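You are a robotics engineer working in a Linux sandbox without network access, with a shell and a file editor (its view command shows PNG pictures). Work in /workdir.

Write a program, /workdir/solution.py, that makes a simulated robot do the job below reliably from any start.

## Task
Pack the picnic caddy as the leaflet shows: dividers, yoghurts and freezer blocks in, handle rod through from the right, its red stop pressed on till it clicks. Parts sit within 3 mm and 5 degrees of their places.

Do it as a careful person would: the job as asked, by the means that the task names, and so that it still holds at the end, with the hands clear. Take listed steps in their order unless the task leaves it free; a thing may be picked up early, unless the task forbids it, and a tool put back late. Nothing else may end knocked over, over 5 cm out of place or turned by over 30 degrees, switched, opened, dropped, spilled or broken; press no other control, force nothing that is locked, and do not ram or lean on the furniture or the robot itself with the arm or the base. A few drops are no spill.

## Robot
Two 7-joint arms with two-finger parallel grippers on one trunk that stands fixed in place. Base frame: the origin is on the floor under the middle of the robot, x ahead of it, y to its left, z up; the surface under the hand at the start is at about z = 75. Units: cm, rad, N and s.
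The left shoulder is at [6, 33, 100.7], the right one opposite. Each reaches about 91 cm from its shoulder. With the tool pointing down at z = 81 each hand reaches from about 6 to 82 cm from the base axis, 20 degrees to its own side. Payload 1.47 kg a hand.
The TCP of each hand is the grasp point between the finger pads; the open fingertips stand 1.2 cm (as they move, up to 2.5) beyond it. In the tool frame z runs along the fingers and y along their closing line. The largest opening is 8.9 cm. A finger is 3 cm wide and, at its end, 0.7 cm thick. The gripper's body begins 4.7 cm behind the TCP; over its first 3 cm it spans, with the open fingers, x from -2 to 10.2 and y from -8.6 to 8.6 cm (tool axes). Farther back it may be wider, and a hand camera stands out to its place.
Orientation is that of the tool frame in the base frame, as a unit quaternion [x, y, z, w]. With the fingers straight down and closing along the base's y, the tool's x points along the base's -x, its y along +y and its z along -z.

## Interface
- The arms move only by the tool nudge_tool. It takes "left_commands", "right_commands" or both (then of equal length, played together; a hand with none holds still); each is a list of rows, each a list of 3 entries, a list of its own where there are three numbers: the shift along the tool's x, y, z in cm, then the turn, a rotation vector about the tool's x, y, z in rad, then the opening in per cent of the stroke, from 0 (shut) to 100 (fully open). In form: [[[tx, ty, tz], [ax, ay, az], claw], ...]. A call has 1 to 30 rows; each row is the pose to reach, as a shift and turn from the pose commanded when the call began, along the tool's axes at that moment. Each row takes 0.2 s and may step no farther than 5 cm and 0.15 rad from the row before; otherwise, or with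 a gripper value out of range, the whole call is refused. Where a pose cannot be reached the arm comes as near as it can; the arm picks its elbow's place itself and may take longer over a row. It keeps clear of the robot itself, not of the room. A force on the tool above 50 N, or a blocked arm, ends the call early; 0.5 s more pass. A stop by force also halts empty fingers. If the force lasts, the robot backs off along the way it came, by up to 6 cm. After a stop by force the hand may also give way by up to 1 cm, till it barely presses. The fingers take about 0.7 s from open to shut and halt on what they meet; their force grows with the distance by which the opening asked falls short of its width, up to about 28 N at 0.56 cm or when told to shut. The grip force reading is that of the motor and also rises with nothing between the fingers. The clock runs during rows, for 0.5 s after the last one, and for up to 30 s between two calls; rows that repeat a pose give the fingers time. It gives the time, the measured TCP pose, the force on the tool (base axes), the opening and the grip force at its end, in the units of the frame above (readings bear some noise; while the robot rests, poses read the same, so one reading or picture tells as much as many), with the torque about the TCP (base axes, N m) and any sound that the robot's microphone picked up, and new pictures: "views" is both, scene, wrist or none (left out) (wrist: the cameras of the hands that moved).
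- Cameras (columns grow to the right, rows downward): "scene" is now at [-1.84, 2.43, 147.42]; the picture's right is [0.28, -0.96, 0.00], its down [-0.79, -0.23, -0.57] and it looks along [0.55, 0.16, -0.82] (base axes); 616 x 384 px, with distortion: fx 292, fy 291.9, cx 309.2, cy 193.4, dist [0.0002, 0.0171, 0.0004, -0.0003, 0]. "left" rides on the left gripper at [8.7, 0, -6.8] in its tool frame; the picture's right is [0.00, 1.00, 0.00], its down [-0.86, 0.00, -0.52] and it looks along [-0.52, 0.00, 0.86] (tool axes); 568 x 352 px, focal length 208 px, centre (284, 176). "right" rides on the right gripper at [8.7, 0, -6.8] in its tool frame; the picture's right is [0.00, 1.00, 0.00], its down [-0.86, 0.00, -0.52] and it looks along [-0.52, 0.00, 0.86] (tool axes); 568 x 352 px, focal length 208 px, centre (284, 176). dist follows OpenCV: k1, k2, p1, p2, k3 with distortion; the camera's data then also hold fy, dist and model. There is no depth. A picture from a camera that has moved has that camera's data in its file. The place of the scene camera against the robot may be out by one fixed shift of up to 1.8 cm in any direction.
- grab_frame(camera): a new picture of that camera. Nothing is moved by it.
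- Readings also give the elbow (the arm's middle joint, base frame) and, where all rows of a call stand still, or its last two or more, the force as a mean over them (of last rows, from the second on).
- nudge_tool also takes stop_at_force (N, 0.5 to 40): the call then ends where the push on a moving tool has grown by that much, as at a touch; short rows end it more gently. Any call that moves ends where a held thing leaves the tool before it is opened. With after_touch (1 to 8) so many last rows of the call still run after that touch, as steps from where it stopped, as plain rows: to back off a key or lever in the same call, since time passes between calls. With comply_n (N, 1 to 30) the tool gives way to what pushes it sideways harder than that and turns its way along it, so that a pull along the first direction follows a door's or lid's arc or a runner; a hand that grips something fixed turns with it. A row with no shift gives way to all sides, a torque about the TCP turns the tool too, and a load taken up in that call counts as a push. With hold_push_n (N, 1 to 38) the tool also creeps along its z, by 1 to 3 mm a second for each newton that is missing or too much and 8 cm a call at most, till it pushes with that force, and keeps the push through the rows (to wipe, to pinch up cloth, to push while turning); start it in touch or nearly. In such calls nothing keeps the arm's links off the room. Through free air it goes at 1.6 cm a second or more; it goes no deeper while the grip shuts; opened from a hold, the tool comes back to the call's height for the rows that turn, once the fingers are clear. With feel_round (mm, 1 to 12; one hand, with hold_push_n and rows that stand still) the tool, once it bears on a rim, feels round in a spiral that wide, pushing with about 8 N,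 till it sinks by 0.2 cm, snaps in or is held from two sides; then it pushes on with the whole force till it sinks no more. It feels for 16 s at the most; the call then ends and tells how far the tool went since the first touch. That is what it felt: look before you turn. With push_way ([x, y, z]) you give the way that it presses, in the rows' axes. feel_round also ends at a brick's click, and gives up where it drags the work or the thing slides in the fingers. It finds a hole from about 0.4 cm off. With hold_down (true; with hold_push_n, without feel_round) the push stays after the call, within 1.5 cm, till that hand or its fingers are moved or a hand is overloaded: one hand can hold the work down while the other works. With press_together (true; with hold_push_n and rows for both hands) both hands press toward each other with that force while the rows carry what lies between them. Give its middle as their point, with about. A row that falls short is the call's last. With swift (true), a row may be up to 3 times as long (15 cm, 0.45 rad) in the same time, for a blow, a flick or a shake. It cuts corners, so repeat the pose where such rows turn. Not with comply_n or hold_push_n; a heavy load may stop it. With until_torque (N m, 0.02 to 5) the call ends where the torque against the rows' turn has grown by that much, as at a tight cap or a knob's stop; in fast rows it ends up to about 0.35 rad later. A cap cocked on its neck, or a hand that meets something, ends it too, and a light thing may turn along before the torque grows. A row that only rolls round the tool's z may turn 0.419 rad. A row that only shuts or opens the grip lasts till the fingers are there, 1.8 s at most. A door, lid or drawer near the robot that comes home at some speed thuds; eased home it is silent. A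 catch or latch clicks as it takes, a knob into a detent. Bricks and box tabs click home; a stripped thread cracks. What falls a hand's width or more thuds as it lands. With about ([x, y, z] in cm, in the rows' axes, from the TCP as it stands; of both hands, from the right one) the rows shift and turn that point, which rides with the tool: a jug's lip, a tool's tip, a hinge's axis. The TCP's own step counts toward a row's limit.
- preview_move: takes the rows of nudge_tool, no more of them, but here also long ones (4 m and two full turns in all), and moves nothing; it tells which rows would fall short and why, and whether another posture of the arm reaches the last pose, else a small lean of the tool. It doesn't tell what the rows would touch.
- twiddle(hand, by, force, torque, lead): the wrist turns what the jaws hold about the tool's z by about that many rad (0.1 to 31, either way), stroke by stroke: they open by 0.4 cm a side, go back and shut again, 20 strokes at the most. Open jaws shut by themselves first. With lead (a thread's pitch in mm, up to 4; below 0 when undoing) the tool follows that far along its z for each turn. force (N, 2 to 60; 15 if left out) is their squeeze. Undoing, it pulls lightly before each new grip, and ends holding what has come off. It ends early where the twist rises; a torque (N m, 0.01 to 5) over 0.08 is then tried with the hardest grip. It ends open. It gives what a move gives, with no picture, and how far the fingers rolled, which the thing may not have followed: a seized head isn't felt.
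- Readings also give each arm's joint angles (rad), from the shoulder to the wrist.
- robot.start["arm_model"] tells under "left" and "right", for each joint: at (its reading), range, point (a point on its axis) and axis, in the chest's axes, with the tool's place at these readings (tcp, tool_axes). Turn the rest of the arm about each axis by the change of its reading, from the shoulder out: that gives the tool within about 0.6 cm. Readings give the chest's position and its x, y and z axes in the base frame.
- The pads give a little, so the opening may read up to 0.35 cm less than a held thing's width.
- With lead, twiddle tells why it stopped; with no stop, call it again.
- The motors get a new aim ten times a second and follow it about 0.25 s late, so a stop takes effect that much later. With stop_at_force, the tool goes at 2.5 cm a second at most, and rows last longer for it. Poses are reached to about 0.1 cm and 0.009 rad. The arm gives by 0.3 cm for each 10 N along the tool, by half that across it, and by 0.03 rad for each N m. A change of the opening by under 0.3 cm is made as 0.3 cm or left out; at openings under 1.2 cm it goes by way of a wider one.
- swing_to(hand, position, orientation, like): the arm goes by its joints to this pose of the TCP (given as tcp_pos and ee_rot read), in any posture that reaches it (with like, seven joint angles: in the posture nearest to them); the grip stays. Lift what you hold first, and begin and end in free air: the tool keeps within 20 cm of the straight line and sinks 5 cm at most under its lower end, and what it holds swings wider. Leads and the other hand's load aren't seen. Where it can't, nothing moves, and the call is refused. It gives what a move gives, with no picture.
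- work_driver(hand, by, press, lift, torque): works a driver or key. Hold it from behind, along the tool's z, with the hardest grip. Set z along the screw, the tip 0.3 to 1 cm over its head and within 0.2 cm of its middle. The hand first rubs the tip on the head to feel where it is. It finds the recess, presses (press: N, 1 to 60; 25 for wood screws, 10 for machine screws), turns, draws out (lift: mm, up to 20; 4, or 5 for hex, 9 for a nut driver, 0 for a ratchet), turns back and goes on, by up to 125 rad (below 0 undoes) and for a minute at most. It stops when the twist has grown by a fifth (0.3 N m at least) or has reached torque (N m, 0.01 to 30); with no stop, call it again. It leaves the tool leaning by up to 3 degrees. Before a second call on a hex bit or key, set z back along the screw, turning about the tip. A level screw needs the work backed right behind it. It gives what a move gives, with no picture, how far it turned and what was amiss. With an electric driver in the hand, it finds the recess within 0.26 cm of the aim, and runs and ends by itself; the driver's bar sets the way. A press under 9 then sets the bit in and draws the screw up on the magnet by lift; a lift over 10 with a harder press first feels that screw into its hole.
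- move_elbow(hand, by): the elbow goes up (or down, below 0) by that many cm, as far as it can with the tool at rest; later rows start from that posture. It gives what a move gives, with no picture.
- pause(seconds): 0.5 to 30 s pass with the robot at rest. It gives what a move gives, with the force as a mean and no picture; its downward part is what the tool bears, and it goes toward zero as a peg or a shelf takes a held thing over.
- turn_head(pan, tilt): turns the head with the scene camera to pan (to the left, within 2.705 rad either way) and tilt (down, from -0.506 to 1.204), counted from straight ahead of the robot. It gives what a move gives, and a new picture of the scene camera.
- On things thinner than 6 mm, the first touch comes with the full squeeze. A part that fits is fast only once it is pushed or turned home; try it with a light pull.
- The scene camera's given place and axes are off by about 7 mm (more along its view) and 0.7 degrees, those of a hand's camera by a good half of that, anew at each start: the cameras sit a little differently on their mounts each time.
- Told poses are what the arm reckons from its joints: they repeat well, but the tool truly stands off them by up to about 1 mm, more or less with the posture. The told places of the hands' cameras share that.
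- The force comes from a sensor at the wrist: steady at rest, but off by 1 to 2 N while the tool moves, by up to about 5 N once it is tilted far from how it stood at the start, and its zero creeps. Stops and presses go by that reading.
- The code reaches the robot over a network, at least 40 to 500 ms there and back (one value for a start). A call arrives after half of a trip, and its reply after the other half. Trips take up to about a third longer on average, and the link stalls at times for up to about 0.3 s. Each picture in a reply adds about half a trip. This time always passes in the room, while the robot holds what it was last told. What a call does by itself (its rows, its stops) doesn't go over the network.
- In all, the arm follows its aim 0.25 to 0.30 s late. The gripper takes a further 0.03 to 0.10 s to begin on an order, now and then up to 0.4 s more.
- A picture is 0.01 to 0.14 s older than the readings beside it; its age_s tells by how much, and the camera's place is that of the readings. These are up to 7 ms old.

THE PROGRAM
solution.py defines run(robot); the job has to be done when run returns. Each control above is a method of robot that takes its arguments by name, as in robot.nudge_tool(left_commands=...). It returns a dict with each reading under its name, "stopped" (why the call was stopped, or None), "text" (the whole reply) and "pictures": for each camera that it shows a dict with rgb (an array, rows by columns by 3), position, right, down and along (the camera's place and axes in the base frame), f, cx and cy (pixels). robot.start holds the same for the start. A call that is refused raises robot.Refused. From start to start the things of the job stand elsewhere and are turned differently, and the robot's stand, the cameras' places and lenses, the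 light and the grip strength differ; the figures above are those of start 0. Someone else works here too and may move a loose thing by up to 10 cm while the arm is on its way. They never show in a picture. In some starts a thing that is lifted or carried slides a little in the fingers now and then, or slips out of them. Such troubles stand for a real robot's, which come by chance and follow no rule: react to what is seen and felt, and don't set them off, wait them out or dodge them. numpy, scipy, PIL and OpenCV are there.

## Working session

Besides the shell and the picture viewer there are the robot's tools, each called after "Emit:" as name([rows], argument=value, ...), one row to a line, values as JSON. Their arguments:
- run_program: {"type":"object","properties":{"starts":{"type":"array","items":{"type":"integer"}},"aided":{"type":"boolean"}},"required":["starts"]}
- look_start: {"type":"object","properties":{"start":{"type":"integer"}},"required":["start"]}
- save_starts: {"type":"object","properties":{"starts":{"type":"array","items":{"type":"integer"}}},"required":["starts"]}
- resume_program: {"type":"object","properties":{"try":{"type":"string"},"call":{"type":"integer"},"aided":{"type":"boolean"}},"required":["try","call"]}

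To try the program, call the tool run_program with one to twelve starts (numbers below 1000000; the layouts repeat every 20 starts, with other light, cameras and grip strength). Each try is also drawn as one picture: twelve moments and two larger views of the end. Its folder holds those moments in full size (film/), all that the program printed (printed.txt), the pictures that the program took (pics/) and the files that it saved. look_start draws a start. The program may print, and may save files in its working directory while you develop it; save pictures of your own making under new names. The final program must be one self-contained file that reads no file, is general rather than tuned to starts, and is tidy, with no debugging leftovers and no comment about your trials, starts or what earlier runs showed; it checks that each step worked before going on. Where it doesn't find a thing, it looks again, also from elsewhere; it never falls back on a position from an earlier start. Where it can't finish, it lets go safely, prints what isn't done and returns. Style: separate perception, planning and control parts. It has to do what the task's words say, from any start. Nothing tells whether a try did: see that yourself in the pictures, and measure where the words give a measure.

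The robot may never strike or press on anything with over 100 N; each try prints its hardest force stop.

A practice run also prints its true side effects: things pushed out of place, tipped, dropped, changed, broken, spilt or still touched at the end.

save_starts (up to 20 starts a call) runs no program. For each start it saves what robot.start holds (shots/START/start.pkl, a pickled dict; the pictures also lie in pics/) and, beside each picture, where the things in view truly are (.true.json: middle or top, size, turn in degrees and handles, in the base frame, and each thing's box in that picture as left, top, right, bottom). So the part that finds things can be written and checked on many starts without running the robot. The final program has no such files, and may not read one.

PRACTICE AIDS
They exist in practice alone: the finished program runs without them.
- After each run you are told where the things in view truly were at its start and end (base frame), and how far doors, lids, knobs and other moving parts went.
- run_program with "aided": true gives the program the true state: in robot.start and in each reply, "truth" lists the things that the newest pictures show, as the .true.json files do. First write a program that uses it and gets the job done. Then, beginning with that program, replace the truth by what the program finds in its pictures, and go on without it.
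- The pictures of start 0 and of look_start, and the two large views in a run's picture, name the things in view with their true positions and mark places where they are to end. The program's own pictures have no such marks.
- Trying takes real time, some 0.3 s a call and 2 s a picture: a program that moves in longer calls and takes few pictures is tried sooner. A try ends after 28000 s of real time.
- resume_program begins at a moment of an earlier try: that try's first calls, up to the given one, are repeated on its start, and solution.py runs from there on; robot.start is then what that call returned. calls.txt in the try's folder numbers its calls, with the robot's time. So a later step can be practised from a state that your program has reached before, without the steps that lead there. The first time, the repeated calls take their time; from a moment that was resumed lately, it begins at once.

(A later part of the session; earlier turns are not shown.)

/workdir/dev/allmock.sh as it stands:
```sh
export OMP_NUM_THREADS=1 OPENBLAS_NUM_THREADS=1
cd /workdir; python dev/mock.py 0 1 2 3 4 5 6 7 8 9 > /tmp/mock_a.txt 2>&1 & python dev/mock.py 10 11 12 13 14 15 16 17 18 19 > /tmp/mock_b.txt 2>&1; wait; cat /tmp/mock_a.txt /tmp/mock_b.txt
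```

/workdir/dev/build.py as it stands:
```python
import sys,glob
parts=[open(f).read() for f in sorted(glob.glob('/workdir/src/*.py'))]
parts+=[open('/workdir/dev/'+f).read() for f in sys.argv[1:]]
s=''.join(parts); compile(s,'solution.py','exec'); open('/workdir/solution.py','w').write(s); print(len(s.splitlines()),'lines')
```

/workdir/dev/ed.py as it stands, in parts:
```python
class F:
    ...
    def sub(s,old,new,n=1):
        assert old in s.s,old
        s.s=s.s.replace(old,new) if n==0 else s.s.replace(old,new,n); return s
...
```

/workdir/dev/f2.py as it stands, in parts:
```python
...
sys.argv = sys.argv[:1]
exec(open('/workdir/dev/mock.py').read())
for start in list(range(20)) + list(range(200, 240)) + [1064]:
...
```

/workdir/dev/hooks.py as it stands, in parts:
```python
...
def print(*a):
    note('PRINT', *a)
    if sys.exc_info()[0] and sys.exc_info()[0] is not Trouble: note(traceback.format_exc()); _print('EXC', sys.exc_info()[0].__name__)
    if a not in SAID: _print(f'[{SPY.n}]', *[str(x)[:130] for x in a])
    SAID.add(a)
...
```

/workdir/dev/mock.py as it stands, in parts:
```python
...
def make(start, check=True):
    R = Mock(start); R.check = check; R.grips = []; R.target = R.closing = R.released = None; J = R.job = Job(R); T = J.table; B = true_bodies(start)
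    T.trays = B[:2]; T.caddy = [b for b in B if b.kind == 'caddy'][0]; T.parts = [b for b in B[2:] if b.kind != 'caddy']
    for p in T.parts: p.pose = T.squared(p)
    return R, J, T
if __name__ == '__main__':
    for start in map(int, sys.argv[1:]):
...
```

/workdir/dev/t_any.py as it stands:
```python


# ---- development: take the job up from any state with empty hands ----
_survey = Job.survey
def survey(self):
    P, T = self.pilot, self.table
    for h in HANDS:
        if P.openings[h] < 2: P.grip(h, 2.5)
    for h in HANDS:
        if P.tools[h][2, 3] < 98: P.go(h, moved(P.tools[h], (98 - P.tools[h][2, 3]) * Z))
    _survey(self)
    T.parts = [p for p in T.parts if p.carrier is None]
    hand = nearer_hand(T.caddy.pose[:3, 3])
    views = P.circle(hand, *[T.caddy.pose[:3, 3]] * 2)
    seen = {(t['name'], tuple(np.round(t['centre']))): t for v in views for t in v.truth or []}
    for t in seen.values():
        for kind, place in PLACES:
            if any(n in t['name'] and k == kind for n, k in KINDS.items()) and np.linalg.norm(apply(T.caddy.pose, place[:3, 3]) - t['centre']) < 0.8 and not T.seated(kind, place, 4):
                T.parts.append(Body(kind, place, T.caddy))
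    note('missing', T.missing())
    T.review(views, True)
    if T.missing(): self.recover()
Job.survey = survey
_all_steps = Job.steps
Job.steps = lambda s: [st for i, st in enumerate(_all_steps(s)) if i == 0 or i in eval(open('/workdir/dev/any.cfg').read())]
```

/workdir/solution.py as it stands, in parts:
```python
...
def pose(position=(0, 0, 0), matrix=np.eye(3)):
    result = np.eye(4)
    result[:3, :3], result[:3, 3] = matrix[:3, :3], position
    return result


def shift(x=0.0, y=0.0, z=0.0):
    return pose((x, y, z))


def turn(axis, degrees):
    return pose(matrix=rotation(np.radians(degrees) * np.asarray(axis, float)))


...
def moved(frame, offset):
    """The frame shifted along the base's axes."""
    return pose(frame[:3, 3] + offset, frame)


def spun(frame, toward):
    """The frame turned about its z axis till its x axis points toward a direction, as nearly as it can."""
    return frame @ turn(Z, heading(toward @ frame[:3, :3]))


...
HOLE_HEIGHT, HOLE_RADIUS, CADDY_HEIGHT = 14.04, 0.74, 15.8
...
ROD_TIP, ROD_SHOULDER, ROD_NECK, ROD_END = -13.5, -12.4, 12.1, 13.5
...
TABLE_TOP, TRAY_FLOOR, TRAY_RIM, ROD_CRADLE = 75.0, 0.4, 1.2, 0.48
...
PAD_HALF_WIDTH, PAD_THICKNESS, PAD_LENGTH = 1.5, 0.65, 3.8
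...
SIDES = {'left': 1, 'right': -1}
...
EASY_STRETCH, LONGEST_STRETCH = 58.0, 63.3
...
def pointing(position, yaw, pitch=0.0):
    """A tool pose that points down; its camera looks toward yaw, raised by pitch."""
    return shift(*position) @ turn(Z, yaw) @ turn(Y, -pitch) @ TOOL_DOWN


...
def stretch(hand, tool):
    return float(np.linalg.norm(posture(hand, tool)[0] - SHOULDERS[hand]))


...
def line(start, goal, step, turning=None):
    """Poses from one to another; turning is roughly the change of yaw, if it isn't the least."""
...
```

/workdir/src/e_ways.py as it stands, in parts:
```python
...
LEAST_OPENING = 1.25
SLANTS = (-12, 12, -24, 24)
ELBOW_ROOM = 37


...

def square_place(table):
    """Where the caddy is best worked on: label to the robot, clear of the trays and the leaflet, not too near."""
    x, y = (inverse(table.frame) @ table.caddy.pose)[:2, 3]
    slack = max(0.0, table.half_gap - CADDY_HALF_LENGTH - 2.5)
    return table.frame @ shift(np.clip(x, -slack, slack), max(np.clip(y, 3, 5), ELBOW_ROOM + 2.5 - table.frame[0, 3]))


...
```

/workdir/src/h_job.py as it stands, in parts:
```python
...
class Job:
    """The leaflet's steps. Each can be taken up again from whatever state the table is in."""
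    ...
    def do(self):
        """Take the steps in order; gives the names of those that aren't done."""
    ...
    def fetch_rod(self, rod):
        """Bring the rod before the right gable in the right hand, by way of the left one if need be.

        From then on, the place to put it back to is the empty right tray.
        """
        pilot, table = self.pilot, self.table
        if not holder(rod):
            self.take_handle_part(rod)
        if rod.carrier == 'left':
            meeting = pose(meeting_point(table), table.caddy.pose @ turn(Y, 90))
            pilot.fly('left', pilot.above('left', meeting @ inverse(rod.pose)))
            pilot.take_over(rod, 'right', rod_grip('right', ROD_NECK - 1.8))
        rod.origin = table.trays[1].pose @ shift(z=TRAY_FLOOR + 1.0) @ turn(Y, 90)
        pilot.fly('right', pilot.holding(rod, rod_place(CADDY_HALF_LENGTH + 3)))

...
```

```bash
cd /workdir && diff -r old/src_067 src; cat dev/any.cfg; echo "(15, 16, 17)" > dev/any.cfg; head -12 dev/lib1.py; python - <<'EOF'
steps = ['find','turn']+['div']*4+['item']*8+['inspect','rod','stop','check']
print(list(enumerate(steps))[-4:])
EOF
python dev/build.py; time bash dev/allmock.sh
```

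```text
diff -r old/src_067/e_plan.py src/e_plan.py
12a13
> SLIDE_ROOM = 2.2
150c151
<     def __init__(self, obstacles):
---
>     def __init__(self, obstacles, extra=0.0):
158c159
<         self.heights = np.maximum(cv2.dilate(heights, disc), self.LEAST) + self.ABOVE
---
>         self.heights = np.maximum(cv2.dilate(heights, disc), self.LEAST) + self.ABOVE + extra
diff -r old/src_067/e_ways.py src/e_ways.py
422a423,444
> def first_in_reach(hand, tools):
>     """The first of some poses that the arm can come down to, or else the last."""
>     return next((tool for tool in tools if stretch(hand, moved(tool, 5 * Z)) < LONGEST_STRETCH - 1), tools[-1])
> 
> 
> def plan_feeding(table, rod):
>     """The pose up to which the right hand feeds the rod in: as near to the gable as it reaches."""
>     grip = inverse(rod.pose)
>     tips = CADDY_HALF_LENGTH + np.linspace(2.7, 10, 4) + ROD_TIP - grip[2, 3]
>     return first_in_reach('right', [table.caddy.pose @ rod_place(tip) @ grip for tip in tips])
> 
> 
> def plan_backing(table, hand, distance):
>     """The pose with the side of the shut fingers on the handle's line, this far from the middle.
> 
>     It leans about that line toward the robot, if the arm needs that.
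>     """
>     side, axis = -SIDES[hand], table.caddy.pose @ shift(z=HOLE_HEIGHT)
>     upright = pointing((side * (distance + PAD_HALF_WIDTH), 0, 1.0), 90 + 90 * side)
>     return first_in_reach(hand, [axis @ turn(X, lean) @ upright for lean in range(0, 60, 10)])
> 
> 
diff -r old/src_067/g_pilot.py src/g_pilot.py
53c53,54
<         If the arm reaches high enough, it also clears a caddy that has been moved since it was last seen.
---
>         If the arm reaches high enough, it allows for a load that slides down in the fingers, and for a caddy
>         that has been moved since it was last seen.
57,58c58,59
<         for leeway in ([Body('leeway', table.caddy.pose)], []):
<             skyline = Skyline(table.obstacles() + leeway)
---
>         for extra, leeway in ((SLIDE_ROOM, [Body('leeway', table.caddy.pose)]), (SLIDE_ROOM, []), (0, [])):
>             skyline = Skyline(table.obstacles() + leeway, extra * bool(table.held_by(hand)))
62c63
<                 reached = not leeway or max(stretch(hand, frame) for frame in poses) < LONGEST_STRETCH
---
>                 reached = not extra or max(stretch(hand, frame) for frame in poses) < LONGEST_STRETCH
diff -r old/src_067/h_job.py src/h_job.py
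351,354c351,353
<             onward = rod_place(CADDY_HALF_LENGTH + 2.7 + ROD_TIP - inverse(rod.pose)[2, 3])
<             grip = rod_grip('left', ROD_TIP + 4.5)
<             pilot.fly('left', pilot.above('left', caddy.pose @ shift(-4, 0, 4) @ onward @ grip))
<             pilot.feel('right', pilot.holding(rod, onward), 9, 0.5)
---
>             onward, grip = plan_feeding(table, rod), rod_grip('left', ROD_TIP + 4.5)
>             pilot.fly('left', pilot.above('left', moved(onward @ rod.pose @ grip, 4 * (Z - caddy.pose[:3, 0]))))
>             pilot.feel('right', onward, 9, 0.5)
432,434c431
<         pilot, side = self.pilot, -SIDES[hand]
<         spot = side * (distance + PAD_HALF_WIDTH), 0, HOLE_HEIGHT + 1.0
<         touch = self.table.caddy.pose @ pointing(spot, 90 + 90 * side)
---
>         pilot, touch = self.pilot, plan_backing(self.table, hand, distance)
range(2,5)
import glob, json, pickle, sys, time
exec(''.join(open(f).read() for f in sorted(glob.glob('/workdir/src/*.py'))))
np.set_printoptions(precision=2, suppress=True, linewidth=200)
KINDS = {'picnic caddy': 'caddy', 'short divider': 'short divider', 'long divider': 'long divider', 'freezer block': 'freezer block',
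         'grape yoghurt': 'grape yoghurt', 'orange yoghurt': 'orange yoghurt', 'handle rod': 'rod', 'red end stop': 'stop'}
def true_bodies(s):
    T = json.load(open(f'/workdir/shots/{s % 20}/pics/000_scene.true.json'))['things']
    L = [t for t in T if 'long div' in t['name']][0]; I = [t for t in T if 'sealed' in t['name'] or 'freezer' in t['name']]
    B = [Body('tray', flat(*L['centre'][:2], 75, L['yaw']) @ shift(y=-8)), Body('tray', flat(*np.mean([t['centre'][:2] for t in I], 0), 75, I[0]['yaw']))]
    for t in T:
        k = [v for n, v in KINDS.items() if n in t['name']]
        if k:
[(14, 'inspect'), (15, 'rod'), (16, 'stop'), (17, 'check')]
2797 lines
0 calls 314 [] gap 1.40  block, -strain -1.35 he kit, room -0.05 top on, hands 1.50 ivider, 31 cL*6 sL sL sL lL fL fR gL gL gR oL oL oR rL rR*1 rL*5 sL
1 calls 299 [] gap 0.93  block, -strain -1.54 he kit, room -0.05 top on, hands 1.50 ivider, 29 sL sL sL lL fL fR gL gL gL oL oL oR rL rR*4 rL*8 sL
2 calls 293 [] gap 2.80 he rod, -strain -1.05 oghurt, room -0.05 top on, hands 1.50 ivider, 66 sL sL sL lL fR/24 fR gL gR/12 gR/12 oL oL/12 oR rL rR*3 rL*7 sL
3 calls 309 [] gap 1.71  block, -strain -1.25 he kit, room -0.05 top on, hands 1.50 ivider, 32 cL*9 sL sL sL lL fL fR gL gL gR oL oL oR rL rR*1 rL*5 sL
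4 calls 314 [] gap 0.79 ivider, -strain -0.96 oghurt, room -0.05 top on, hands 0.31 ivider, 47 cL*5 sL sL sL lL fL/12 fR/12 gL gL gL/24 oL oL oL rL rR*1 rL*5 sL
5 calls 296 [] gap 1.23 he rod, -strain -1.12 he kit, room -0.05 top on, hands 0.61 he rod, 51 sL sL sL lL fR fR gL gR gR oL oR oR rL rR*6 rL*10 sL
6 calls 305 [] gap 1.75 he rod, -strain -1.50 he kit, room -0.05 top on, hands 1.05 he rod, 28 cL*13 sL sL sL lL fR fR gR gR gR oR oR oR rL rR*1 rL*5 sL
7 calls 299 [] gap 1.23 he rod, -strain -1.00  block, room -0.05 top on, hands 0.61 he rod, 57 sL sL sL lL fR/24 fR gL gL/12 gL/24 oL oL oR rL rR*6 rL*10 sL
8 calls 306 [] gap 2.71 he rod, -strain -0.88 he kit, room -0.05 top on, hands 1.50 ivider, 34 cL*6 sL sL sL lL fR fR gL gR gR oL oR oR rL rR*1 rL*5 sL
9 calls 295 [] gap 1.49  block, -strain -1.20 he kit, room -0.05 top on, hands 1.50 ivider, 28 sL sL sL lL fL fR gL gL gL oL oL oL rL rR*6 rL*10 sL
10 calls 307 [] gap 1.75 he rod, -strain -1.52 he kit, room -0.05 top on, hands 1.05 he rod, 29 cL*6 sL sL sL lL fR fR gR gR gR oR oR oR rL rR*1 rL*5 sL
11 calls 305 [] gap 1.97  block, -strain -1.28 he kit, room -0.05 top on, hands 1.50 ivider, 29 cL*9 sL sL sL lL fL fL gL gL gL oL oL oL rL rR*1 rL*5 sL
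12 calls 308 [] gap 0.59 top on, -strain -1.08 he kit, room -0.05 top on, hands 0.61 he rod, 30 cL*12 sL sL sL lL fR fR gL gR gR oL oR oR rL rR*1 rL*5 sL
13 calls 299 [] gap 1.71 ivider, -strain -0.95  block, room -0.05 top on, hands 1.50 ivider, 29 sL sL sL lL fR fR gL gR gR oL oR oR rL rR*5 rL*9 sL
14 calls 287 [] gap 0.79 ivider, -strain -1.12 he kit, room -0.05 top on, hands 0.31 ivider, 51 sL sL sL lL fR fR gL gR gR oL oL oL rR rL*7 sL
15 calls 297 [] gap 1.23 he rod, -strain -1.26 he kit, room -0.05 top on, hands 0.61 he rod, 60 sL sL sL lL fR/24 fR gL gR/12 gR/12 oL oL oR rL rR*1 rL*5 sL
16 calls 306 [] gap 1.72 oghurt, -strain -1.01 he kit, room -0.05 top on, hands 1.50 ivider, 56 cL*8 sL sL sL lL fR fR gL gR gR oL oL oL rL rR*3 rL*7 sL
17 calls 312 [] gap 0.56 oghurt, -strain -1.10 he kit, room -0.05 top on, hands 0.61 he rod, 32 cL*10 sL sL sL lL fR fR gL gR gR oL oR oR rL rR*1 rL*5 sL
18 calls 314 [] gap 1.34  block, -strain -1.26 he kit, room -0.05 top on, hands 1.50 ivider, 32 cL*7 sL sL sL lL fL/12 fR gL gL gR oL oL oR rL rR*1 rL*5 sL
19 calls 311 [] gap 1.21 oghurt, -strain -1.11 he kit, room -0.05 top on, hands 0.61 he rod, 32 cL*7 sL sL sL lL fR fR gL gR gR oL oR oR rL rR*1 rL*5 sL
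real	6m44.164s
user	12m45.890s
sys	0m0.228s
```

```bash
cd /workdir && python dev/build.py && cp solution.py old/cand_072.py && python dev/build.py hooks.py t_any.py
```

```text
2797 lines
2955 lines
```

Emit:
resume_program(try="067_start1064", call=565, aided=true)

```text
start 1064: the program ran to its end; ended at 2468 s after 637 calls; force stops 0; side effects: none; picture: runs/072_start1064/film.png
truly, at the start (base frame, cm): wooden picnic caddy middle [58.8, 17.0, 82.8], turned -170.0 degrees; short divider middle [56.6, 64.2, 77.8], turned -89.0 degrees; short divider middle [57.0, 49.4, 77.8], turned -89.0 degrees; short divider middle [51.6, 64.1, 77.8], turned -89.0 degrees; long divider middle [61.6, 57.0, 77.8], turned -89.0 degrees; handle rod middle [46.4, 56.6, 77.0], turned -73.0 degrees; sealed grape yoghurt middle [59.1, 1.4, 80.3], turned -90.0 degrees; sealed grape yoghurt middle [59.1, -6.2, 80.3], turned -90.0 degrees; sealed grape yoghurt middle [59.1, -13.8, 80.3], turned -90.0 degrees; blue freezer block middle [59.1, -21.4, 80.2], turned -90.0 degrees; sealed orange yoghurt middle [49.9, 1.4, 80.3], turned -90.0 degrees; sealed orange yoghurt middle [49.9, -6.2, 80.3], turned -90.0 degrees; sealed orange yoghurt middle [49.9, -13.8, 80.3], turned -90.0 degrees; blue freezer block middle [49.9, -21.4, 80.2], turned -90.0 degrees; red end stop middle [51.6, 49.3, 76.3], turned -89.0 degrees; right caddy tray middle [54.5, -10.0, 75.6], turned -90.0 degrees
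truly, at the end (base frame, cm): wooden picnic caddy middle [62.1, 33.8, 82.8], turned -82.0 degrees; short divider middle [62.1, 33.8, 78.1], turned 8.0 degrees; short divider middle [61.3, 39.5, 78.1], turned 8.0 degrees; short divider middle [62.9, 28.2, 78.1], turned 8.0 degrees; long divider middle [62.1, 33.8, 78.1], turned 98.0 degrees; handle rod middle [54.7, -10.2, 76.3], turned 6.0 degrees; sealed grape yoghurt middle [63.8, 42.8, 80.6], turned -83.0 degrees; sealed grape yoghurt middle [65.3, 31.5, 80.6], turned -84.0 degrees; sealed grape yoghurt middle [66.2, 25.9, 80.6], turned -83.0 degrees; blue freezer block middle [59.8, 30.7, 80.5], turned -80.0 degrees; sealed orange yoghurt middle [58.1, 41.7, 80.6], turned 113.0 degrees; sealed orange yoghurt middle [59.0, 36.1, 80.6], turned 94.0 degrees; sealed orange yoghurt middle [60.6, 25.0, 80.6], turned -154.0 degrees; blue freezer block middle [64.5, 37.0, 80.5], turned -82.0 degrees; red end stop middle [51.9, 52.2, 76.3], turned -82.0 degrees; left caddy tray middle [53.1, 60.0, 75.9], turned -82.0 degrees
truly, parts that move: window sash turns from 0 (shut) to 80 (open) degrees: 0 at the start, 0 to 0 on the way, 0 at the end; window handle turns from 0 (shut) to 90 (open) degrees: 0 at the start, 0 to 0 on the way, 0 at the end
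[3] find the kit: the two trays were not found
[366] thread the rod: its tip does not go through the hole
[367] recover: the right hand fell short by 1.2 cm (out of reach)
[409] recover: the right hand fell short by 1.4 cm (out of reach)
[454] recover: the right hand fell short by 1.5 cm (out of reach)
[455] thread the rod: the right hand fell short by 4.2 cm (out of reach)
[501] recover: the right hand fell short by 1.3 cm (out of reach)
[637] Not done: thread the rod; press the stop on; check the result
calls 637 clock 2468
```

```bash
cd /workdir && cp old/cand_072.py solution.py && cut -c1-230 runs/072_start1064/notes.txt | grep -v "^.*  rest" | head -60; grep -c "" runs/072_start1064/notes.txt; grep -E "STEP|PRINT" runs/072_start1064/notes.txt | cut -c1-140
```

```text
0 0 STEP find the kit
3 0 PRINT find the kit: the two trays were not found
3 0 RECOVER
34 1278 PRINT find the kit: the two trays were not found
34 1278 RECOVER
64 1325 PRINT find the kit: the two trays were not found
64 1325 RECOVER
95 1380   hollow 0.0 [51.87 52.1  76.31] [ 0. -0.  1.] 1.32
95 1380   hollow -0.058 [51.9  52.07 76.3 ] [-0.  0. -1.] 1.25
95 1380 calibrated ['orange yoghurt', 'grape yoghurt', 'freezer block', 'long divider', 'short divider'] caddy [62.15 33.82] -82 | caddy err[-0.05  0.02  0.08] tilt 0 | rod err[-0.06 -0.04  0.01] tilt 90 | stop err[-0.02 -0.02 -0.
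103 1424 missing ['orange yoghurt']
103 1424   see l+l+l+l | caddy s0.96 d0.03/0.2 err[-0.03  0.03  0.11] tilt 0
103 1424   see l+l+l+l | rod s0.99 d0.03/0.1 err[-0.08 -0.03  0.02] tilt 90 | stop s0.96 d0.08/0.0 err[-0.05  0.05  0.  ] tilt 0 | grape yoghurt s0.92 d0.08/0.0 err[-0.02 -0.06  0.08] tilt 0 | grape yoghurt s0.91 d0.12/0.1 err[0.0
103 1424 RECOVER
106 1424   see s+l+r | caddy s0.99 d0.04/0.1 err[-0.02 -0.01  0.12] tilt 0
106 1424   see s+l+r
114 1441   see l+l+l+l | caddy s0.97 d0.04/0.1 err[-0.03  0.04  0.12] tilt 0
114 1441   see l+l+l+l | rod s0.98 d0.03/0.0 err[-0.1  -0.01  0.01] tilt 90 | stop s0.97 d0.03/0.0 err[-0.06  0.08  0.  ] tilt 0
123 1464   see l+l+l+l | caddy s0.96 d0.05/0.1 err[-0.03 -0.02  0.12] tilt 0
123 1464   see l+l+l+l | rod s0.98 d0.12/0.1 err[-0.03 -0.09  0.05] tilt 90 | stop s0.93 d0.15/0.0 err[-0.   -0.07 -0.  ] tilt 0
131 1486   see l+l+l+l | caddy s1.00 d0.05/0.1 err[-0.04  0.03  0.12] tilt 0
131 1486   see l+l+l+l | rod s0.98 d0.10/0.0 err[-0.1  -0.03  0.03] tilt 90 | stop s0.92 d0.14/0.0 err[-0.08  0.05 -0.  ] tilt 0
140 1512   see r+r+r+r | caddy s1.00 d0.11/0.2 err[-0.05  0.14  0.11] tilt 0
140 1512   see r+r+r+r
148 1536   see r+r+r+r | caddy s0.94 d0.17/0.1 err[-0.12  0.3   0.11] tilt 0
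148 1536   see r+r+r+r
148 1536 STEP thread the rod
148 1536   plan rod 0.54 left [45.9  58.77 77.03] tool z [ 0. -0. -1.] grip [-1.35  0.   -4.5 ] yaw -82 open 3.05 0.1s
154 1556   see l | rod s0.98 d0.09/0.0 err[-0.04 -0.09  0.05] tilt 90
156 1559   feel left 7 False short [0.06 0.01 0.01] [ 0.7 -0.1 -1.2]
157 1560   grip left rod asked 0 got 1.36 28.2
165 1577   see l+r | rod@l s0.96 d0.04/0.4 err[-0.04 -0.08  0.01] tilt 90
167 1581   feel right 7 False short [0.02 0.01 0.01] [-0.2 -1.1 -0.1]
168 1582   grip right rod asked 0 got 1.36 27.8
179 1602   see l+l+l+l | caddy s0.97 d0.29/0.1 err[-0.04  0.02  0.11] tilt 0
179 1602   see l+l+l+l | stop s0.95 d0.05/0.0 err[-0.04  0.03  0.02] tilt 0 | grape yoghurt s0.92 d0.01/0.0 err[-0.03 -0.08  0.1 ] tilt 0 | grape yoghurt s0.94 d0.02/0.1 err[ 0.01 -0.01  0.1 ] tilt 0 | grape yoghurt s0.89 d0.03/0.
183 1614   feel right 5 False short [ 0.1  -0.   -0.06] [-0.7 -1.1  0.2]
184 1616   feel right 4 True short [0.11 0.03 1.66] [-0.5 -0.8  0.5]
184 1616   foot ro r -0.033 -0.098 tcp -0.031 -0.116
196 1639   see l+l+l+l | caddy s0.95 d0.01/0.0 err[-0.04  0.03  0.1 ] tilt 0
196 1639   see l+l+l+l | stop s0.99 d0.01/0.0 err[-0.04  0.03  0.03] tilt 0 | grape yoghurt s0.92 d0.01/0.0 err[-0.02 -0.07  0.09] tilt 0 | grape yoghurt s0.93 d0.02/0.0 err[-0.  -0.   0.1] tilt 0 | grape yoghurt s0.92 d0.02/0.0 e
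201 1653   see l | caddy s0.98 d0.04/0.1 err[-0.02  0.06  0.12] tilt 0 | freezer block s0.97 d0.02/0.5 err[ 0.   -0.01  0.12] tilt 0
203 1657   feel left 7 False short [-0.11  0.01 -0.02] [ 0.9 -0.5 -1.1]
204 1659   grip left freezer block asked 0 got 4.41 27.7
207 1662   feel left 4 True short [-0.04 -0.06  1.67] [ 1.  -0.5 -1.3]
207 1662   foot fr l 0.064 0.045 tcp 0.056 0.047
210 1666   see l | caddy s1.00 d0.04/0.0 err[-0.06  0.05  0.12] tilt 0 | freezer block s1.00 d0.06/0.3 err[-0.07  0.    0.12] tilt 0
210 1666   plan orange yoghurt 2.26 right [49.95 -1.82 77.65] tool z [ 0.11  0.02 -0.99] grip [-1.64  0.29 -0.8 ] yaw -92 open 6.35 0.8s
210 1666   plan orange yoghurt 2.26 right [49.95 -1.82 77.65] tool z [ 0.11  0.02 -0.99] grip [-1.64  0.29 -0.8 ] yaw -92 open 6.35 6.8s
215 1684   see r | orange yoghurt s0.79 d0.07/0.2 err[0.05 0.12 0.03] tilt 88
217 1688   feel right 7 False short [-0.03  0.05  0.  ] [-0.7 -0.9 -0.1]
218 1689   grip right orange yoghurt asked 4.32 got 4.51 18.6
219 1691   handover 1.72 [0.   0.71 0.71] [0.   0.   5.86] [ 0.  0. -1.] 15.5s
225 1717   see l+r | orange yoghurt@r s0.93 d0.03/0.2 err[0.04 0.09 0.07] tilt 45
227 1720   feel left 7 False short [ 0.01 -0.03  0.  ] [ 1.4 -1.5 -2.4]
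228 1722   grip left orange yoghurt asked 4.32 got 4.69 16.7
235 1740   see l | caddy s0.98 d0.04/0.0 err[-0.06  0.01  0.12] tilt 0 | orange yoghurt@l s0.93 d0.05/0.4 err[-0.   -0.11  0.08] tilt 0
237 1746   feel left 5 False short [-0.   -0.09 -0.03] [ 0.8  0.  -1.8]
238 1749   feel left 4 True short [ 0.11 -0.11  1.05] [ 0.9  0.1 -1.2]
238 1749   foot or l -0.169 0.053 tcp -0.12 0.093
266
0 0 STEP find the kit
3 0 PRINT find the kit: the two trays were not found
34 1278 PRINT find the kit: the two trays were not found
64 1325 PRINT find the kit: the two trays were not found
148 1536 STEP thread the rod
366 2034 PRINT thread the rod: its tip does not go through the hole
367 2035 PRINT recover: the right hand fell short by 1.2 cm (out of reach)
408 2103 PRINT thread the rod: its tip does not go through the hole
409 2104 PRINT recover: the right hand fell short by 1.4 cm (out of reach)
453 2171 PRINT thread the rod: its tip does not go through the hole
454 2172 PRINT recover: the right hand fell short by 1.5 cm (out of reach)
455 2173 PRINT thread the rod: the right hand fell short by 4.2 cm (out of reach)
500 2242 PRINT thread the rod: its tip does not go through the hole
501 2243 PRINT recover: the right hand fell short by 1.3 cm (out of reach)
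549 2316 PRINT thread the rod: its tip does not go through the hole
585 2377 PRINT thread the rod: its tip does not go through the hole
623 2438 PRINT thread the rod: its tip does not go through the hole
637 2468 PRINT Not done: thread the rod; press the stop on; check the result
```

```bash
cd /workdir && awk '$1>=290 && $1<=372' runs/072_start1064/notes.txt | cut -c1-250; awk '$1>=312 && $1<=345' runs/072_start1064/log.txt | cut -c1-220
```

```text
291 1900   feel left 7 False short [ 0.01 -0.04  0.03] [ 2.2 -2.8 -3.4]
292 1901   grip left orange yoghurt asked 4.32 got 4.69 18.4
299 1918   see l | caddy s0.98 d0.19/0.2 err[-0.03  0.07  0.09] tilt 0 | orange yoghurt@l s0.98 d0.07/0.3 err[0.01 0.03 0.1 ] tilt 0
302 1927   feel left 5 False short [-0.03 -0.01  0.  ] [ 1.1  0.3 -2. ]
303 1930   feel left 4 True short [0.05 0.   1.1 ] [ 0.9  0.  -1.1]
303 1930   foot or l 0.077 -0.021 tcp 0.028 -0.037
303 1930   rest orange yoghurt in caddy [ 8.52 -2.84  5.6 ] [0. 0. 1.] 0.98
306 1933   see l | caddy s0.99 d0.01/0.1 err[-0.04  0.08  0.1 ] tilt 0 | orange yoghurt s0.96 d0.08/0.0 err[0.02 0.04 0.07] tilt 0
314 1950   see l+l+l+l | caddy s0.97 d0.06/0.2 err[-0.02  0.03  0.1 ] tilt 0
314 1950   see l+l+l+l | stop s0.96 d0.07/0.0 err[-0.    0.02  0.04] tilt 0 | grape yoghurt s0.91 d0.01/0.0 err[-0.01 -0.08  0.09] tilt 0 | grape yoghurt s0.92 d0.00/0.0 err[ 0.02 -0.    0.11] tilt 0 | grape yoghurt s0.91 d0.02/0.0 err[-0.03  0.01  0
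314 1950   plan rod 1.05 right [54.59 -9.99 76.31] tool z [ 0. -0. -1.] grip [-2.   0.   5.5] yaw 90 open 3.05 0.3s
321 1970   see r | rod s0.92 d0.12/0.2 err[ 0.03 -0.1  -0.  ] tilt 91
323 1973   feel right 7 False short [ 0.04 -0.08 -0.05] [-0.7 -0.7  0.2]
324 1974   grip right rod asked 0 got 1.36 27.8
330 1986   see l+r | caddy s0.93 d0.02/0.0 err[-0.04  0.02  0.1 ] tilt 0 | rod@r s0.90 d0.09/0.6 err[ 0.07 -0.05  0.07] tilt 90
333 1990   see l+r | caddy s0.93 d0.02/0.0 err[-0.03  0.    0.1 ] tilt 0 | rod@r s0.92 d0.05/0.0 err[-0.   -0.12  0.02] tilt 90
336 1991   see l+r | caddy s1.00 d0.02/0.0 err[-0.04 -0.01  0.09] tilt 0 | rod@r s0.92 d0.03/0.1 err[ 0.05 -0.14  0.05] tilt 90
339 1994   see l+r | caddy s0.99 d0.01/0.0 err[-0.04 -0.    0.09] tilt 0 | rod@r s0.91 d0.03/0.1 err[ 0.01 -0.07  0.02] tilt 90
341 2001    ! nudge_tool right hand out of reach, approached as far as the arm can: row 17 (row 17: the arm is stretched; short by 0.3 cm and 0.0 rad) | heard: None
341 2001   feel right 5 False short [ 0.01 -1.08 -0.02] [ 0.5 -1.1 -0.4]
344 2003   see l+r | caddy s0.99 d0.00/0.0 err[-0.03 -0.    0.09] tilt 0 | rod@r s0.91 d0.04/0.1 err[-0.01 -0.1   0.06] tilt 90
347 2006   see l+r | caddy s0.99 d0.00/0.0 err[-0.03 -0.    0.09] tilt 0 | rod@r s0.91 d0.02/0.1 err[ 0.03 -0.09  0.05] tilt 90
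348 2011    ! nudge_tool right hand out of reach, approached as far as the arm can: row 17 (row 17: the arm is stretched; short by 0.4 cm and 0.0 rad) | heard: None
348 2011   feel right 5 False short [-0.02 -1.12 -0.02] [ 1.5 -1.2  0. ]
351 2013   see l+r | caddy s0.99 d0.02/0.0 err[-0.04  0.01  0.09] tilt 0 | rod@r s0.91 d0.03/0.3 err[ 0.01 -0.11  0.06] tilt 90
352 2018    ! nudge_tool right hand out of reach, approached as far as the arm can: row 16 (row 16: the arm is stretched; short by 0.3 cm and 0.0 rad) | heard: None
352 2018   feel right 5 False short [ 0.05 -1.31 -0.07] [ 0.9 -0.6  0.3]
355 2020   see l+r | caddy s0.94 d0.01/0.0 err[-0.04  0.    0.09] tilt 0 | rod@r s0.93 d0.03/0.1 err[ 0.06 -0.12  0.08] tilt 90
358 2022   see l+r | caddy s0.93 d0.01/0.0 err[-0.04 -0.    0.09] tilt 0 | rod@r s0.92 d0.03/0.1 err[ 0.01 -0.11  0.11] tilt 90
361 2024   see l+r | caddy s0.99 d0.00/0.0 err[-0.04 -0.    0.09] tilt 0 | rod@r s0.93 d0.02/0.1 err[ 0.   -0.1   0.04] tilt 90
364 2026   see l+r | caddy s0.99 d0.01/0.0 err[-0.04  0.    0.09] tilt 0 | rod@r s0.92 d0.02/0.1 err[ 0.01 -0.09  0.05] tilt 90
365 2032    ! nudge_tool right hand out of reach, approached as far as the arm can: row 17 (row 17: the arm is stretched; short by 0.4 cm and 0.0 rad) | heard: None
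365 2032   feel right 5 False short [-0.03 -1.16 -0.04] [ 1.  -1.1  0.4]
366 2034 PRINT thread the rod: its tip does not go through the hole
366 2034 RECOVER
367 2035    ! nudge_tool right hand out of reach, approached as far as the arm can: row 3 (row 3: the arm is stretched; short by 1.2 cm and 0.0 rad) | heard: None
367 2035 PRINT recover: the right hand fell short by 1.2 cm (out of reach)
313 nudge_tool 1950.0 {} ('L', 16, [62.23, 33.83, 98.97], [19.7, 31.8, 127.1], [0.175, 0.305, -0.227], 2.217, 5.08, [1.2, 0.1, -1.2]) 
315 nudge_tool 1955.8 {} ('L', 14, [53.6, 54.27, 102.18], [15.01, 35.98, 128.9], [-0.182, 0.152, -0.262], 0.253, 5.08, [1.1, 0.1, -1.1]) 
316 nudge_tool 1958.6 {} ('L', 11, [48.04, 67.88, 104.05], [16.19, 39.48, 127.89], [-0.438, 0.246, -0.293], -1.093, 5.08, [1.2, 0.2, -0.8]) 
317 nudge_tool 1960.0 {} ('R', 2, [47.98, -34.92, 104.12], [5.39, -32.59, 130.51], [-0.11, -0.199, 0.059], -1.058, 3.08, [-0.7, -0.6, -0.2]) 
318 nudge_tool 1963.5 {} ('R', 14, [51.99, -23.19, 95.43], [11.5, -31.9, 129.9], [-0.058, 0.014, 0.271], 0.757, 3.08, [-0.5, -0.4, 0.3]) 
319 nudge_tool 1966.1 {} ('R', 10, [54.51, -15.54, 89.61], [17.69, -30.4, 128.0], [0.103, 0.239, 0.26], 1.97, 3.08, [-0.3, -0.4, 0.0]) 
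320 nudge_tool 1970.2 {'stop_at_force': 10} ('R', 10, [54.62, -15.47, 81.26], [21.2, -29.8, 126.09], [0.131, 0.374, 0.227], 2.019, 3.08, [-0.4, -0.4, 0.1]) 
322 nudge_tool 1971.4 {} ('R', 2, [54.69, -15.6, 80.29], [21.81, -29.8, 125.7], [0.124, 0.398, 0.229], 1.991, 3.08, [-0.8, -0.7, 0.0]) 
323 nudge_tool 1973.0 {'stop_at_force': 7} ('R', 5, [54.7, -15.67, 78.27], [22.7, -29.5, 125.07], [0.14, 0.438, 0.211], 2.019, 3.08, [-0.7, -0.7, 0.2]) 
324 nudge_tool 1974.4 {} ('R', 2, [54.7, -15.64, 78.28], [22.7, -29.5, 125.07], [0.14, 0.438, 0.211], 2.018, 1.36, [-0.6, -0.6, 0.1]) 
325 nudge_tool 1976.0 {} ('R', 5, [54.66, -15.55, 80.82], [21.5, -29.69, 125.9], [0.136, 0.386, 0.22], 2.005, 1.36, [-0.3, -0.6, -0.4]) 
326 nudge_tool 1979.0 {} ('R', 12, [66.97, -0.13, 91.05], [30.21, -22.0, 114.22], [0.374, 0.929, 0.267], 2.009, 1.36, [-0.1, -0.6, -0.4]) 
327 nudge_tool 1983.6 {} ('L', 18, [53.08, 36.97, 101.92], [4.7, 32.71, 130.41], [-0.073, -0.223, 0.038], -1.838, 5.08, [1.4, -0.6, -1.2]) 
328 nudge_tool 1986.2 {} ('L', 10, [55.66, 21.4, 100.94], [7.59, 31.59, 130.4], [0.103, -0.113, 0.229], -2.072, 5.08, [1.9, -1.2, -0.8]) 
331 nudge_tool 1989.5 {'stop_at_force': 20} ('R', 4, [66.6, 2.32, 90.86], [30.51, -20.21, 111.71], [0.433, 1.021, 0.258], 2.021, 1.36, [-0.4, -0.8, 0.2]) 
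334 nudge_tool 1991.3 {'stop_at_force': 20} ('R', 2, [66.64, 2.37, 90.95], [30.59, -20.22, 111.59], [0.429, 1.023, 0.26], 2.019, 1.36, [-0.4, -0.8, -0.1]) 
337 nudge_tool 1993.9 {'stop_at_force': 20} ('R', 2, [66.56, 2.34, 90.83], [30.29, -20.61, 112.6], [0.422, 0.988, 0.26], 2.033, 1.36, [-0.2, -0.5, -0.1]) 
340 nudge_tool 1996.5 {'stop_at_force': 20} ('R', 2, [66.65, 2.28, 90.91], [30.5, -20.31, 111.8], [0.428, 1.018, 0.26], 2.018, 1.36, [-0.6, -0.7, -0.1]) 
341 nudge_tool 2000.9 {'stop_at_force': 5} ('R', 22, [66.13, 4.81, 90.86], [30.78, -17.49, 106.29], [0.557, 1.203, 0.002], 1.988, 1.36, [0.5, -1.1, -0.4]) 
342 nudge_tool 2002.9 {} ('R', 7, [66.59, 2.3, 90.84], [29.69, -19.41, 112.39], [0.52, 0.988, 0.007], 1.948, 1.36, [-0.4, -0.5, -0.2]) 
345 nudge_tool 2005.5 {'stop_at_force': 20} ('R', 2, [66.6, 2.31, 90.84], [29.99, -19.2, 111.81], [0.52, 1.012, 0.007], 1.955, 1.36, [-0.5, -0.7, 0.2]) 
```

```bash
cd /workdir && export OMP_NUM_THREADS=1 OPENBLAS_NUM_THREADS=1 && cp old/src_067/e_ways.py old/src_067/h_job.py src/ && python - <<'EOF'
import sys; sys.path.insert(0,'dev')
from ed import F
with F('src/e_ways.py') as f:
    f.sub('''def square_place(table):''', '''def by_the_handle(table, hand, distance, lean):
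    """The pose with the side of the fingers on the handle's line, this far from the middle, leaning about that line."""
    side = -SIDES[hand]
    upright = pointing((side * (distance + PAD_HALF_WIDTH), 0, 1.0), 90 + 90 * side)
    return table.caddy.pose @ shift(z=HOLE_HEIGHT) @ turn(X, lean) @ upright


def plan_lean(table, hand):
    """How far a hand has to lean toward the robot to come down to its end of the handle."""
    def reaches(lean):
        return stretch(hand, moved(by_the_handle(table, hand, ROD_END, lean), 5 * Z)) < LONGEST_STRETCH - 1

    return next(filter(reaches, LEANS), LEANS[-1])


def square_place(table):''')
    f.sub('SLANTS = (-12, 12, -24, 24)\n', 'SLANTS = (-12, 12, -24, 24)\nLEANS = range(0, 60, 10)\n')
with F('src/h_job.py') as f:
    f.sub('''        pilot, side = self.pilot, -SIDES[hand]
        spot = side * (distance + PAD_HALF_WIDTH), 0, HOLE_HEIGHT + 1.0
        touch = self.table.caddy.pose @ pointing(spot, 90 + 90 * side)
''', '''        pilot, touch = self.pilot, by_the_handle(self.table, hand, distance, plan_lean(self.table, hand))
''')
    f.sub('''        rod.origin = table.trays[1].pose @ shift(z=TRAY_FLOOR + 1.0) @ turn(Y, 90)
''', '''        # The rod is round, so its spin can be chosen such that the hand leans as it needs to.
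        spin = turn(Z, -plan_lean(table, 'right'))
        rod.pose = spun(rod.pose, Z) @ spin
        rod.origin = table.trays[1].pose @ shift(z=TRAY_FLOOR + 1.0) @ turn(Y, 90) @ spin
''')
EOF
cat > dev/t_far2.py <<'EOF'

square_place = lambda table: table.frame @ shift(-4.5, 10.5)
_steps = Job.steps
Job.steps = lambda s: [st for i, st in enumerate(_steps(s)) if i in (0, 1, 15, 16)]
_lean = plan_lean
def plan_lean(table, hand):
    r = _lean(table, hand); print('lean', hand, r); return r
EOF
cat > dev/f3.py <<'EOF'
import sys
args = sys.argv[1:]; sys.argv = sys.argv[:1]
exec(open('/workdir/dev/mock.py').read().replace("__name__ == '__main__'", 'False'))
exec(open('/workdir/dev/t_far2.py').read())
for s in args:
    R, J, T = make(int(s)); print(J.do(), R.n, R.worst, T.caddy.pose[:2, 3])
EOF
python dev/f3.py 4 11 && python dev/build.py && cp solution.py old/cand_073.py && python dev/build.py hooks.py t_far2.py
```

```text
lean right 30
lean right 30
lean left 0
['seat the short divider', 'seat the short divider', 'seat the short divider', 'seat the long divider', 'seat the freezer block', 'seat the freezer block', 'seat the grape yoghurt', 'seat the grape yoghurt', 'seat the grape yoghurt', 'seat the orange yoghurt', 'seat the orange yoghurt', 'seat the orange yoghurt'] 109 {'gap': (2.8, 'thread the rod'), '-strain': (np.float64(-0.86), 'thread the rod'), 'room': (-0.05, 'press the stop on'), 'hands': (1.5, 'thread the rod')} [64.49 28.07]
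lean right 0
lean right 0
lean left 0
['seat the short divider', 'seat the short divider', 'seat the short divider', 'seat the long divider', 'seat the freezer block', 'seat the freezer block', 'seat the grape yoghurt', 'seat the grape yoghurt', 'seat the grape yoghurt', 'seat the orange yoghurt', 'seat the orange yoghurt', 'seat the orange yoghurt'] 107 {'gap': (0.77, 'press the stop on'), '-strain': (-1.28, 'find the kit'), 'room': (-0.05, 'press the stop on'), 'hands': (1.5, 'thread the rod')} [53.59 27.71]
2795 lines
2935 lines
```

Emit:
run_program(starts=[1064], aided=true)

```text
start 1064: the program ran to its end; ended at 472 s after 221 calls; force stops 0; side effects: none; picture: runs/073_start1064/film.png
truly, at the start (base frame, cm): wooden picnic caddy middle [58.8, 17.0, 82.8], turned -170.0 degrees; short divider middle [56.6, 64.2, 77.8], turned -89.0 degrees; short divider middle [57.0, 49.4, 77.8], turned -89.0 degrees; short divider middle [51.6, 64.1, 77.8], turned -89.0 degrees; long divider middle [61.6, 57.0, 77.8], turned -89.0 degrees; handle rod middle [46.4, 56.6, 77.0], turned -73.0 degrees; sealed grape yoghurt middle [59.1, 1.4, 80.3], turned -90.0 degrees; sealed grape yoghurt middle [59.1, -6.2, 80.3], turned -90.0 degrees; sealed grape yoghurt middle [59.1, -13.8, 80.3], turned -90.0 degrees; blue freezer block middle [59.1, -21.4, 80.2], turned -90.0 degrees; sealed orange yoghurt middle [49.9, 1.4, 80.3], turned -90.0 degrees; sealed orange yoghurt middle [49.9, -6.2, 80.3], turned -90.0 degrees; sealed orange yoghurt middle [49.9, -13.8, 80.3], turned -90.0 degrees; blue freezer block middle [49.9, -21.4, 80.2], turned -90.0 degrees; red end stop middle [51.6, 49.3, 76.3], turned -89.0 degrees; right caddy tray middle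 [54.5, -10.0, 75.6], turned -90.0 degrees
truly, at the end (base frame, cm): wooden picnic caddy middle [64.5, 28.0, 82.8], turned -89.0 degrees; short divider middle [56.6, 64.2, 77.8], turned -89.0 degrees; short divider middle [57.0, 49.4, 77.8], turned -89.0 degrees; short divider middle [51.6, 64.1, 77.8], turned -89.0 degrees; long divider middle [61.6, 57.0, 77.8], turned -89.0 degrees; handle rod middle [54.6, -10.2, 76.3], turned 90.0 degrees; sealed grape yoghurt middle [59.1, 1.4, 80.3], turned -90.0 degrees; sealed grape yoghurt middle [59.1, -6.2, 80.3], turned -90.0 degrees; sealed grape yoghurt middle [59.1, -13.8, 80.3], turned -90.0 degrees; blue freezer block middle [59.7, -21.4, 80.2], turned -91.0 degrees; sealed orange yoghurt middle [49.9, 1.4, 80.3], turned -90.0 degrees; sealed orange yoghurt middle [49.9, -6.2, 80.3], turned -90.0 degrees; sealed orange yoghurt middle [49.9, -13.8, 80.3], turned -90.0 degrees; blue freezer block middle [49.5, -21.4, 80.2], turned -90.0 degrees; red end stop middle [51.6, 49.3, 76.3], turned -89.0 degrees; left caddy tray middle [53.6, 56.8, 75.9], turned -89.0 degrees
[52] thread the rod: the left hand fell short by 46.3 cm (stopped in row 4 (left hand): the held thing left the tool; the commanded pos
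[85] lean right 30
[99] thread the rod: the rod met something on its way down
[175] lean right 20
[215] clear up: the rod met something on its way down
[221] Not done: thread the rod; press the stop on
calls 221 clock 472
```

```bash
cd /workdir && echo "Job.look_over = lambda *a: True" >> dev/t_far2.py && python dev/build.py hooks.py t_far2.py
```

```text
2936 lines
```

Emit:
run_program(starts=[1064,4], aided=true)

```text
start 1064: the program ran to its end; ended at 339 s after 164 calls; force stops 0; side effects: none; picture: runs/074_start1064/film.png
truly, at the start (base frame, cm): wooden picnic caddy middle [58.8, 17.0, 82.8], turned -170.0 degrees; short divider middle [56.6, 64.2, 77.8], turned -89.0 degrees; short divider middle [57.0, 49.4, 77.8], turned -89.0 degrees; short divider middle [51.6, 64.1, 77.8], turned -89.0 degrees; long divider middle [61.6, 57.0, 77.8], turned -89.0 degrees; handle rod middle [46.4, 56.6, 77.0], turned -73.0 degrees; sealed grape yoghurt middle [59.1, 1.4, 80.3], turned -90.0 degrees; sealed grape yoghurt middle [59.1, -6.2, 80.3], turned -90.0 degrees; sealed grape yoghurt middle [59.1, -13.8, 80.3], turned -90.0 degrees; blue freezer block middle [59.1, -21.4, 80.2], turned -90.0 degrees; sealed orange yoghurt middle [49.9, 1.4, 80.3], turned -90.0 degrees; sealed orange yoghurt middle [49.9, -6.2, 80.3], turned -90.0 degrees; sealed orange yoghurt middle [49.9, -13.8, 80.3], turned -90.0 degrees; blue freezer block middle [49.9, -21.4, 80.2], turned -90.0 degrees; red end stop middle [51.6, 49.3, 76.3], turned -89.0 degrees; right caddy tray middle [54.5, -10.0, 75.6], turned -90.0 degrees
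truly, at the end (base frame, cm): wooden picnic caddy middle [64.3, 28.8, 82.8], turned -90.0 degrees; short divider middle [56.6, 64.2, 77.8], turned -88.0 degrees; short divider middle [57.0, 49.4, 77.8], turned -89.0 degrees; short divider middle [51.6, 64.1, 77.8], turned -88.0 degrees; long divider middle [61.6, 57.0, 77.8], turned -89.0 degrees; handle rod middle [64.3, 28.6, 88.9], turned 180.0 degrees; sealed grape yoghurt middle [59.1, 1.4, 80.3], turned -90.0 degrees; sealed grape yoghurt middle [59.1, -6.2, 80.3], turned -90.0 degrees; sealed grape yoghurt middle [59.1, -13.8, 80.3], turned -90.0 degrees; blue freezer block middle [59.1, -21.4, 80.2], turned -90.0 degrees; sealed orange yoghurt middle [49.9, 1.4, 80.3], turned -90.0 degrees; sealed orange yoghurt middle [49.9, -6.2, 80.3], turned -90.0 degrees; sealed orange yoghurt middle [49.9, -13.8, 80.3], turned -90.0 degrees; blue freezer block middle [49.9, -21.4, 80.2], turned -90.0 degrees; red end stop middle [64.4, 41.9, 88.9], turned 0.0 degrees; left caddy tray middle [53.6, 56.8, 75.9], turned -88.0 degrees
[63] lean right 30
[111] thread the rod: it is not all the way in
[145] lean left 0
[164] Not done: seat the short divider; seat the short divider; seat the short divider; seat the long divider; seat the freezer block; s
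calls 164 clock 339

start 4: the program ran to its end; ended at 436 s after 180 calls; force stops 0; side effects: none; picture: runs/074_start4/film.png
truly, at the start (base frame, cm): wooden picnic caddy middle [58.8, 16.9, 82.8], turned -170.0 degrees; short divider middle [56.6, 64.2, 77.8], turned -89.0 degrees; short divider middle [57.0, 49.4, 77.8], turned -89.0 degrees; short divider middle [51.6, 64.1, 77.8], turned -89.0 degrees; long divider middle [61.6, 57.0, 77.8], turned -89.0 degrees; handle rod middle [46.4, 56.6, 77.0], turned -73.0 degrees; sealed grape yoghurt middle [59.1, 1.4, 80.3], turned -90.0 degrees; sealed grape yoghurt middle [59.1, -6.2, 80.3], turned -90.0 degrees; sealed grape yoghurt middle [59.1, -13.8, 80.3], turned -90.0 degrees; blue freezer block middle [59.1, -21.4, 80.2], turned -90.0 degrees; sealed orange yoghurt middle [49.9, 1.4, 80.3], turned -90.0 degrees; sealed orange yoghurt middle [49.9, -6.2, 80.3], turned -90.0 degrees; sealed orange yoghurt middle [49.9, -13.8, 80.3], turned -90.0 degrees; blue freezer block middle [49.9, -21.4, 80.2], turned -90.0 degrees; red end stop middle [51.6, 49.3, 76.3], turned -89.0 degrees; right caddy tray middle [54.5, -10.0, 75.6], turned -90.0 degrees
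truly, at the end (base frame, cm): wooden picnic caddy middle [64.6, 29.6, 82.8], turned -89.0 degrees; short divider middle [56.6, 64.2, 77.8], turned -89.0 degrees; short divider middle [57.0, 49.4, 77.8], turned -89.0 degrees; short divider middle [51.6, 64.1, 77.8], turned -89.0 degrees; long divider middle [61.6, 57.0, 77.8], turned -89.0 degrees; handle rod middle [64.6, 29.4, 88.9], turned -179.0 degrees; sealed grape yoghurt middle [59.1, 1.4, 80.3], turned -90.0 degrees; sealed grape yoghurt middle [59.1, -6.2, 80.3], turned -90.0 degrees; sealed grape yoghurt middle [59.1, -13.8, 80.3], turned -90.0 degrees; blue freezer block middle [59.1, -21.4, 80.2], turned -90.0 degrees; sealed orange yoghurt middle [49.9, 1.4, 80.3], turned -90.0 degrees; sealed orange yoghurt middle [49.9, -6.2, 80.3], turned -90.0 degrees; sealed orange yoghurt middle [49.9, -13.8, 80.3], turned -90.0 degrees; blue freezer block middle [49.9, -21.4, 80.2], turned -90.0 degrees; red end stop middle [64.5, 42.6, 88.9], turned 1.0 degrees; left caddy tray middle [53.6, 56.8, 75.9], turned -89.0 degrees
[60] lean right 30
[108] thread the rod: it is not all the way in
[136] press the stop on: the right hand does not meet the end of the handle
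[163] lean left 0
[180] Not done: seat the short divider; seat the short divider; seat the short divider; seat the long divider; seat the freezer block; s
calls 180 clock 436
```

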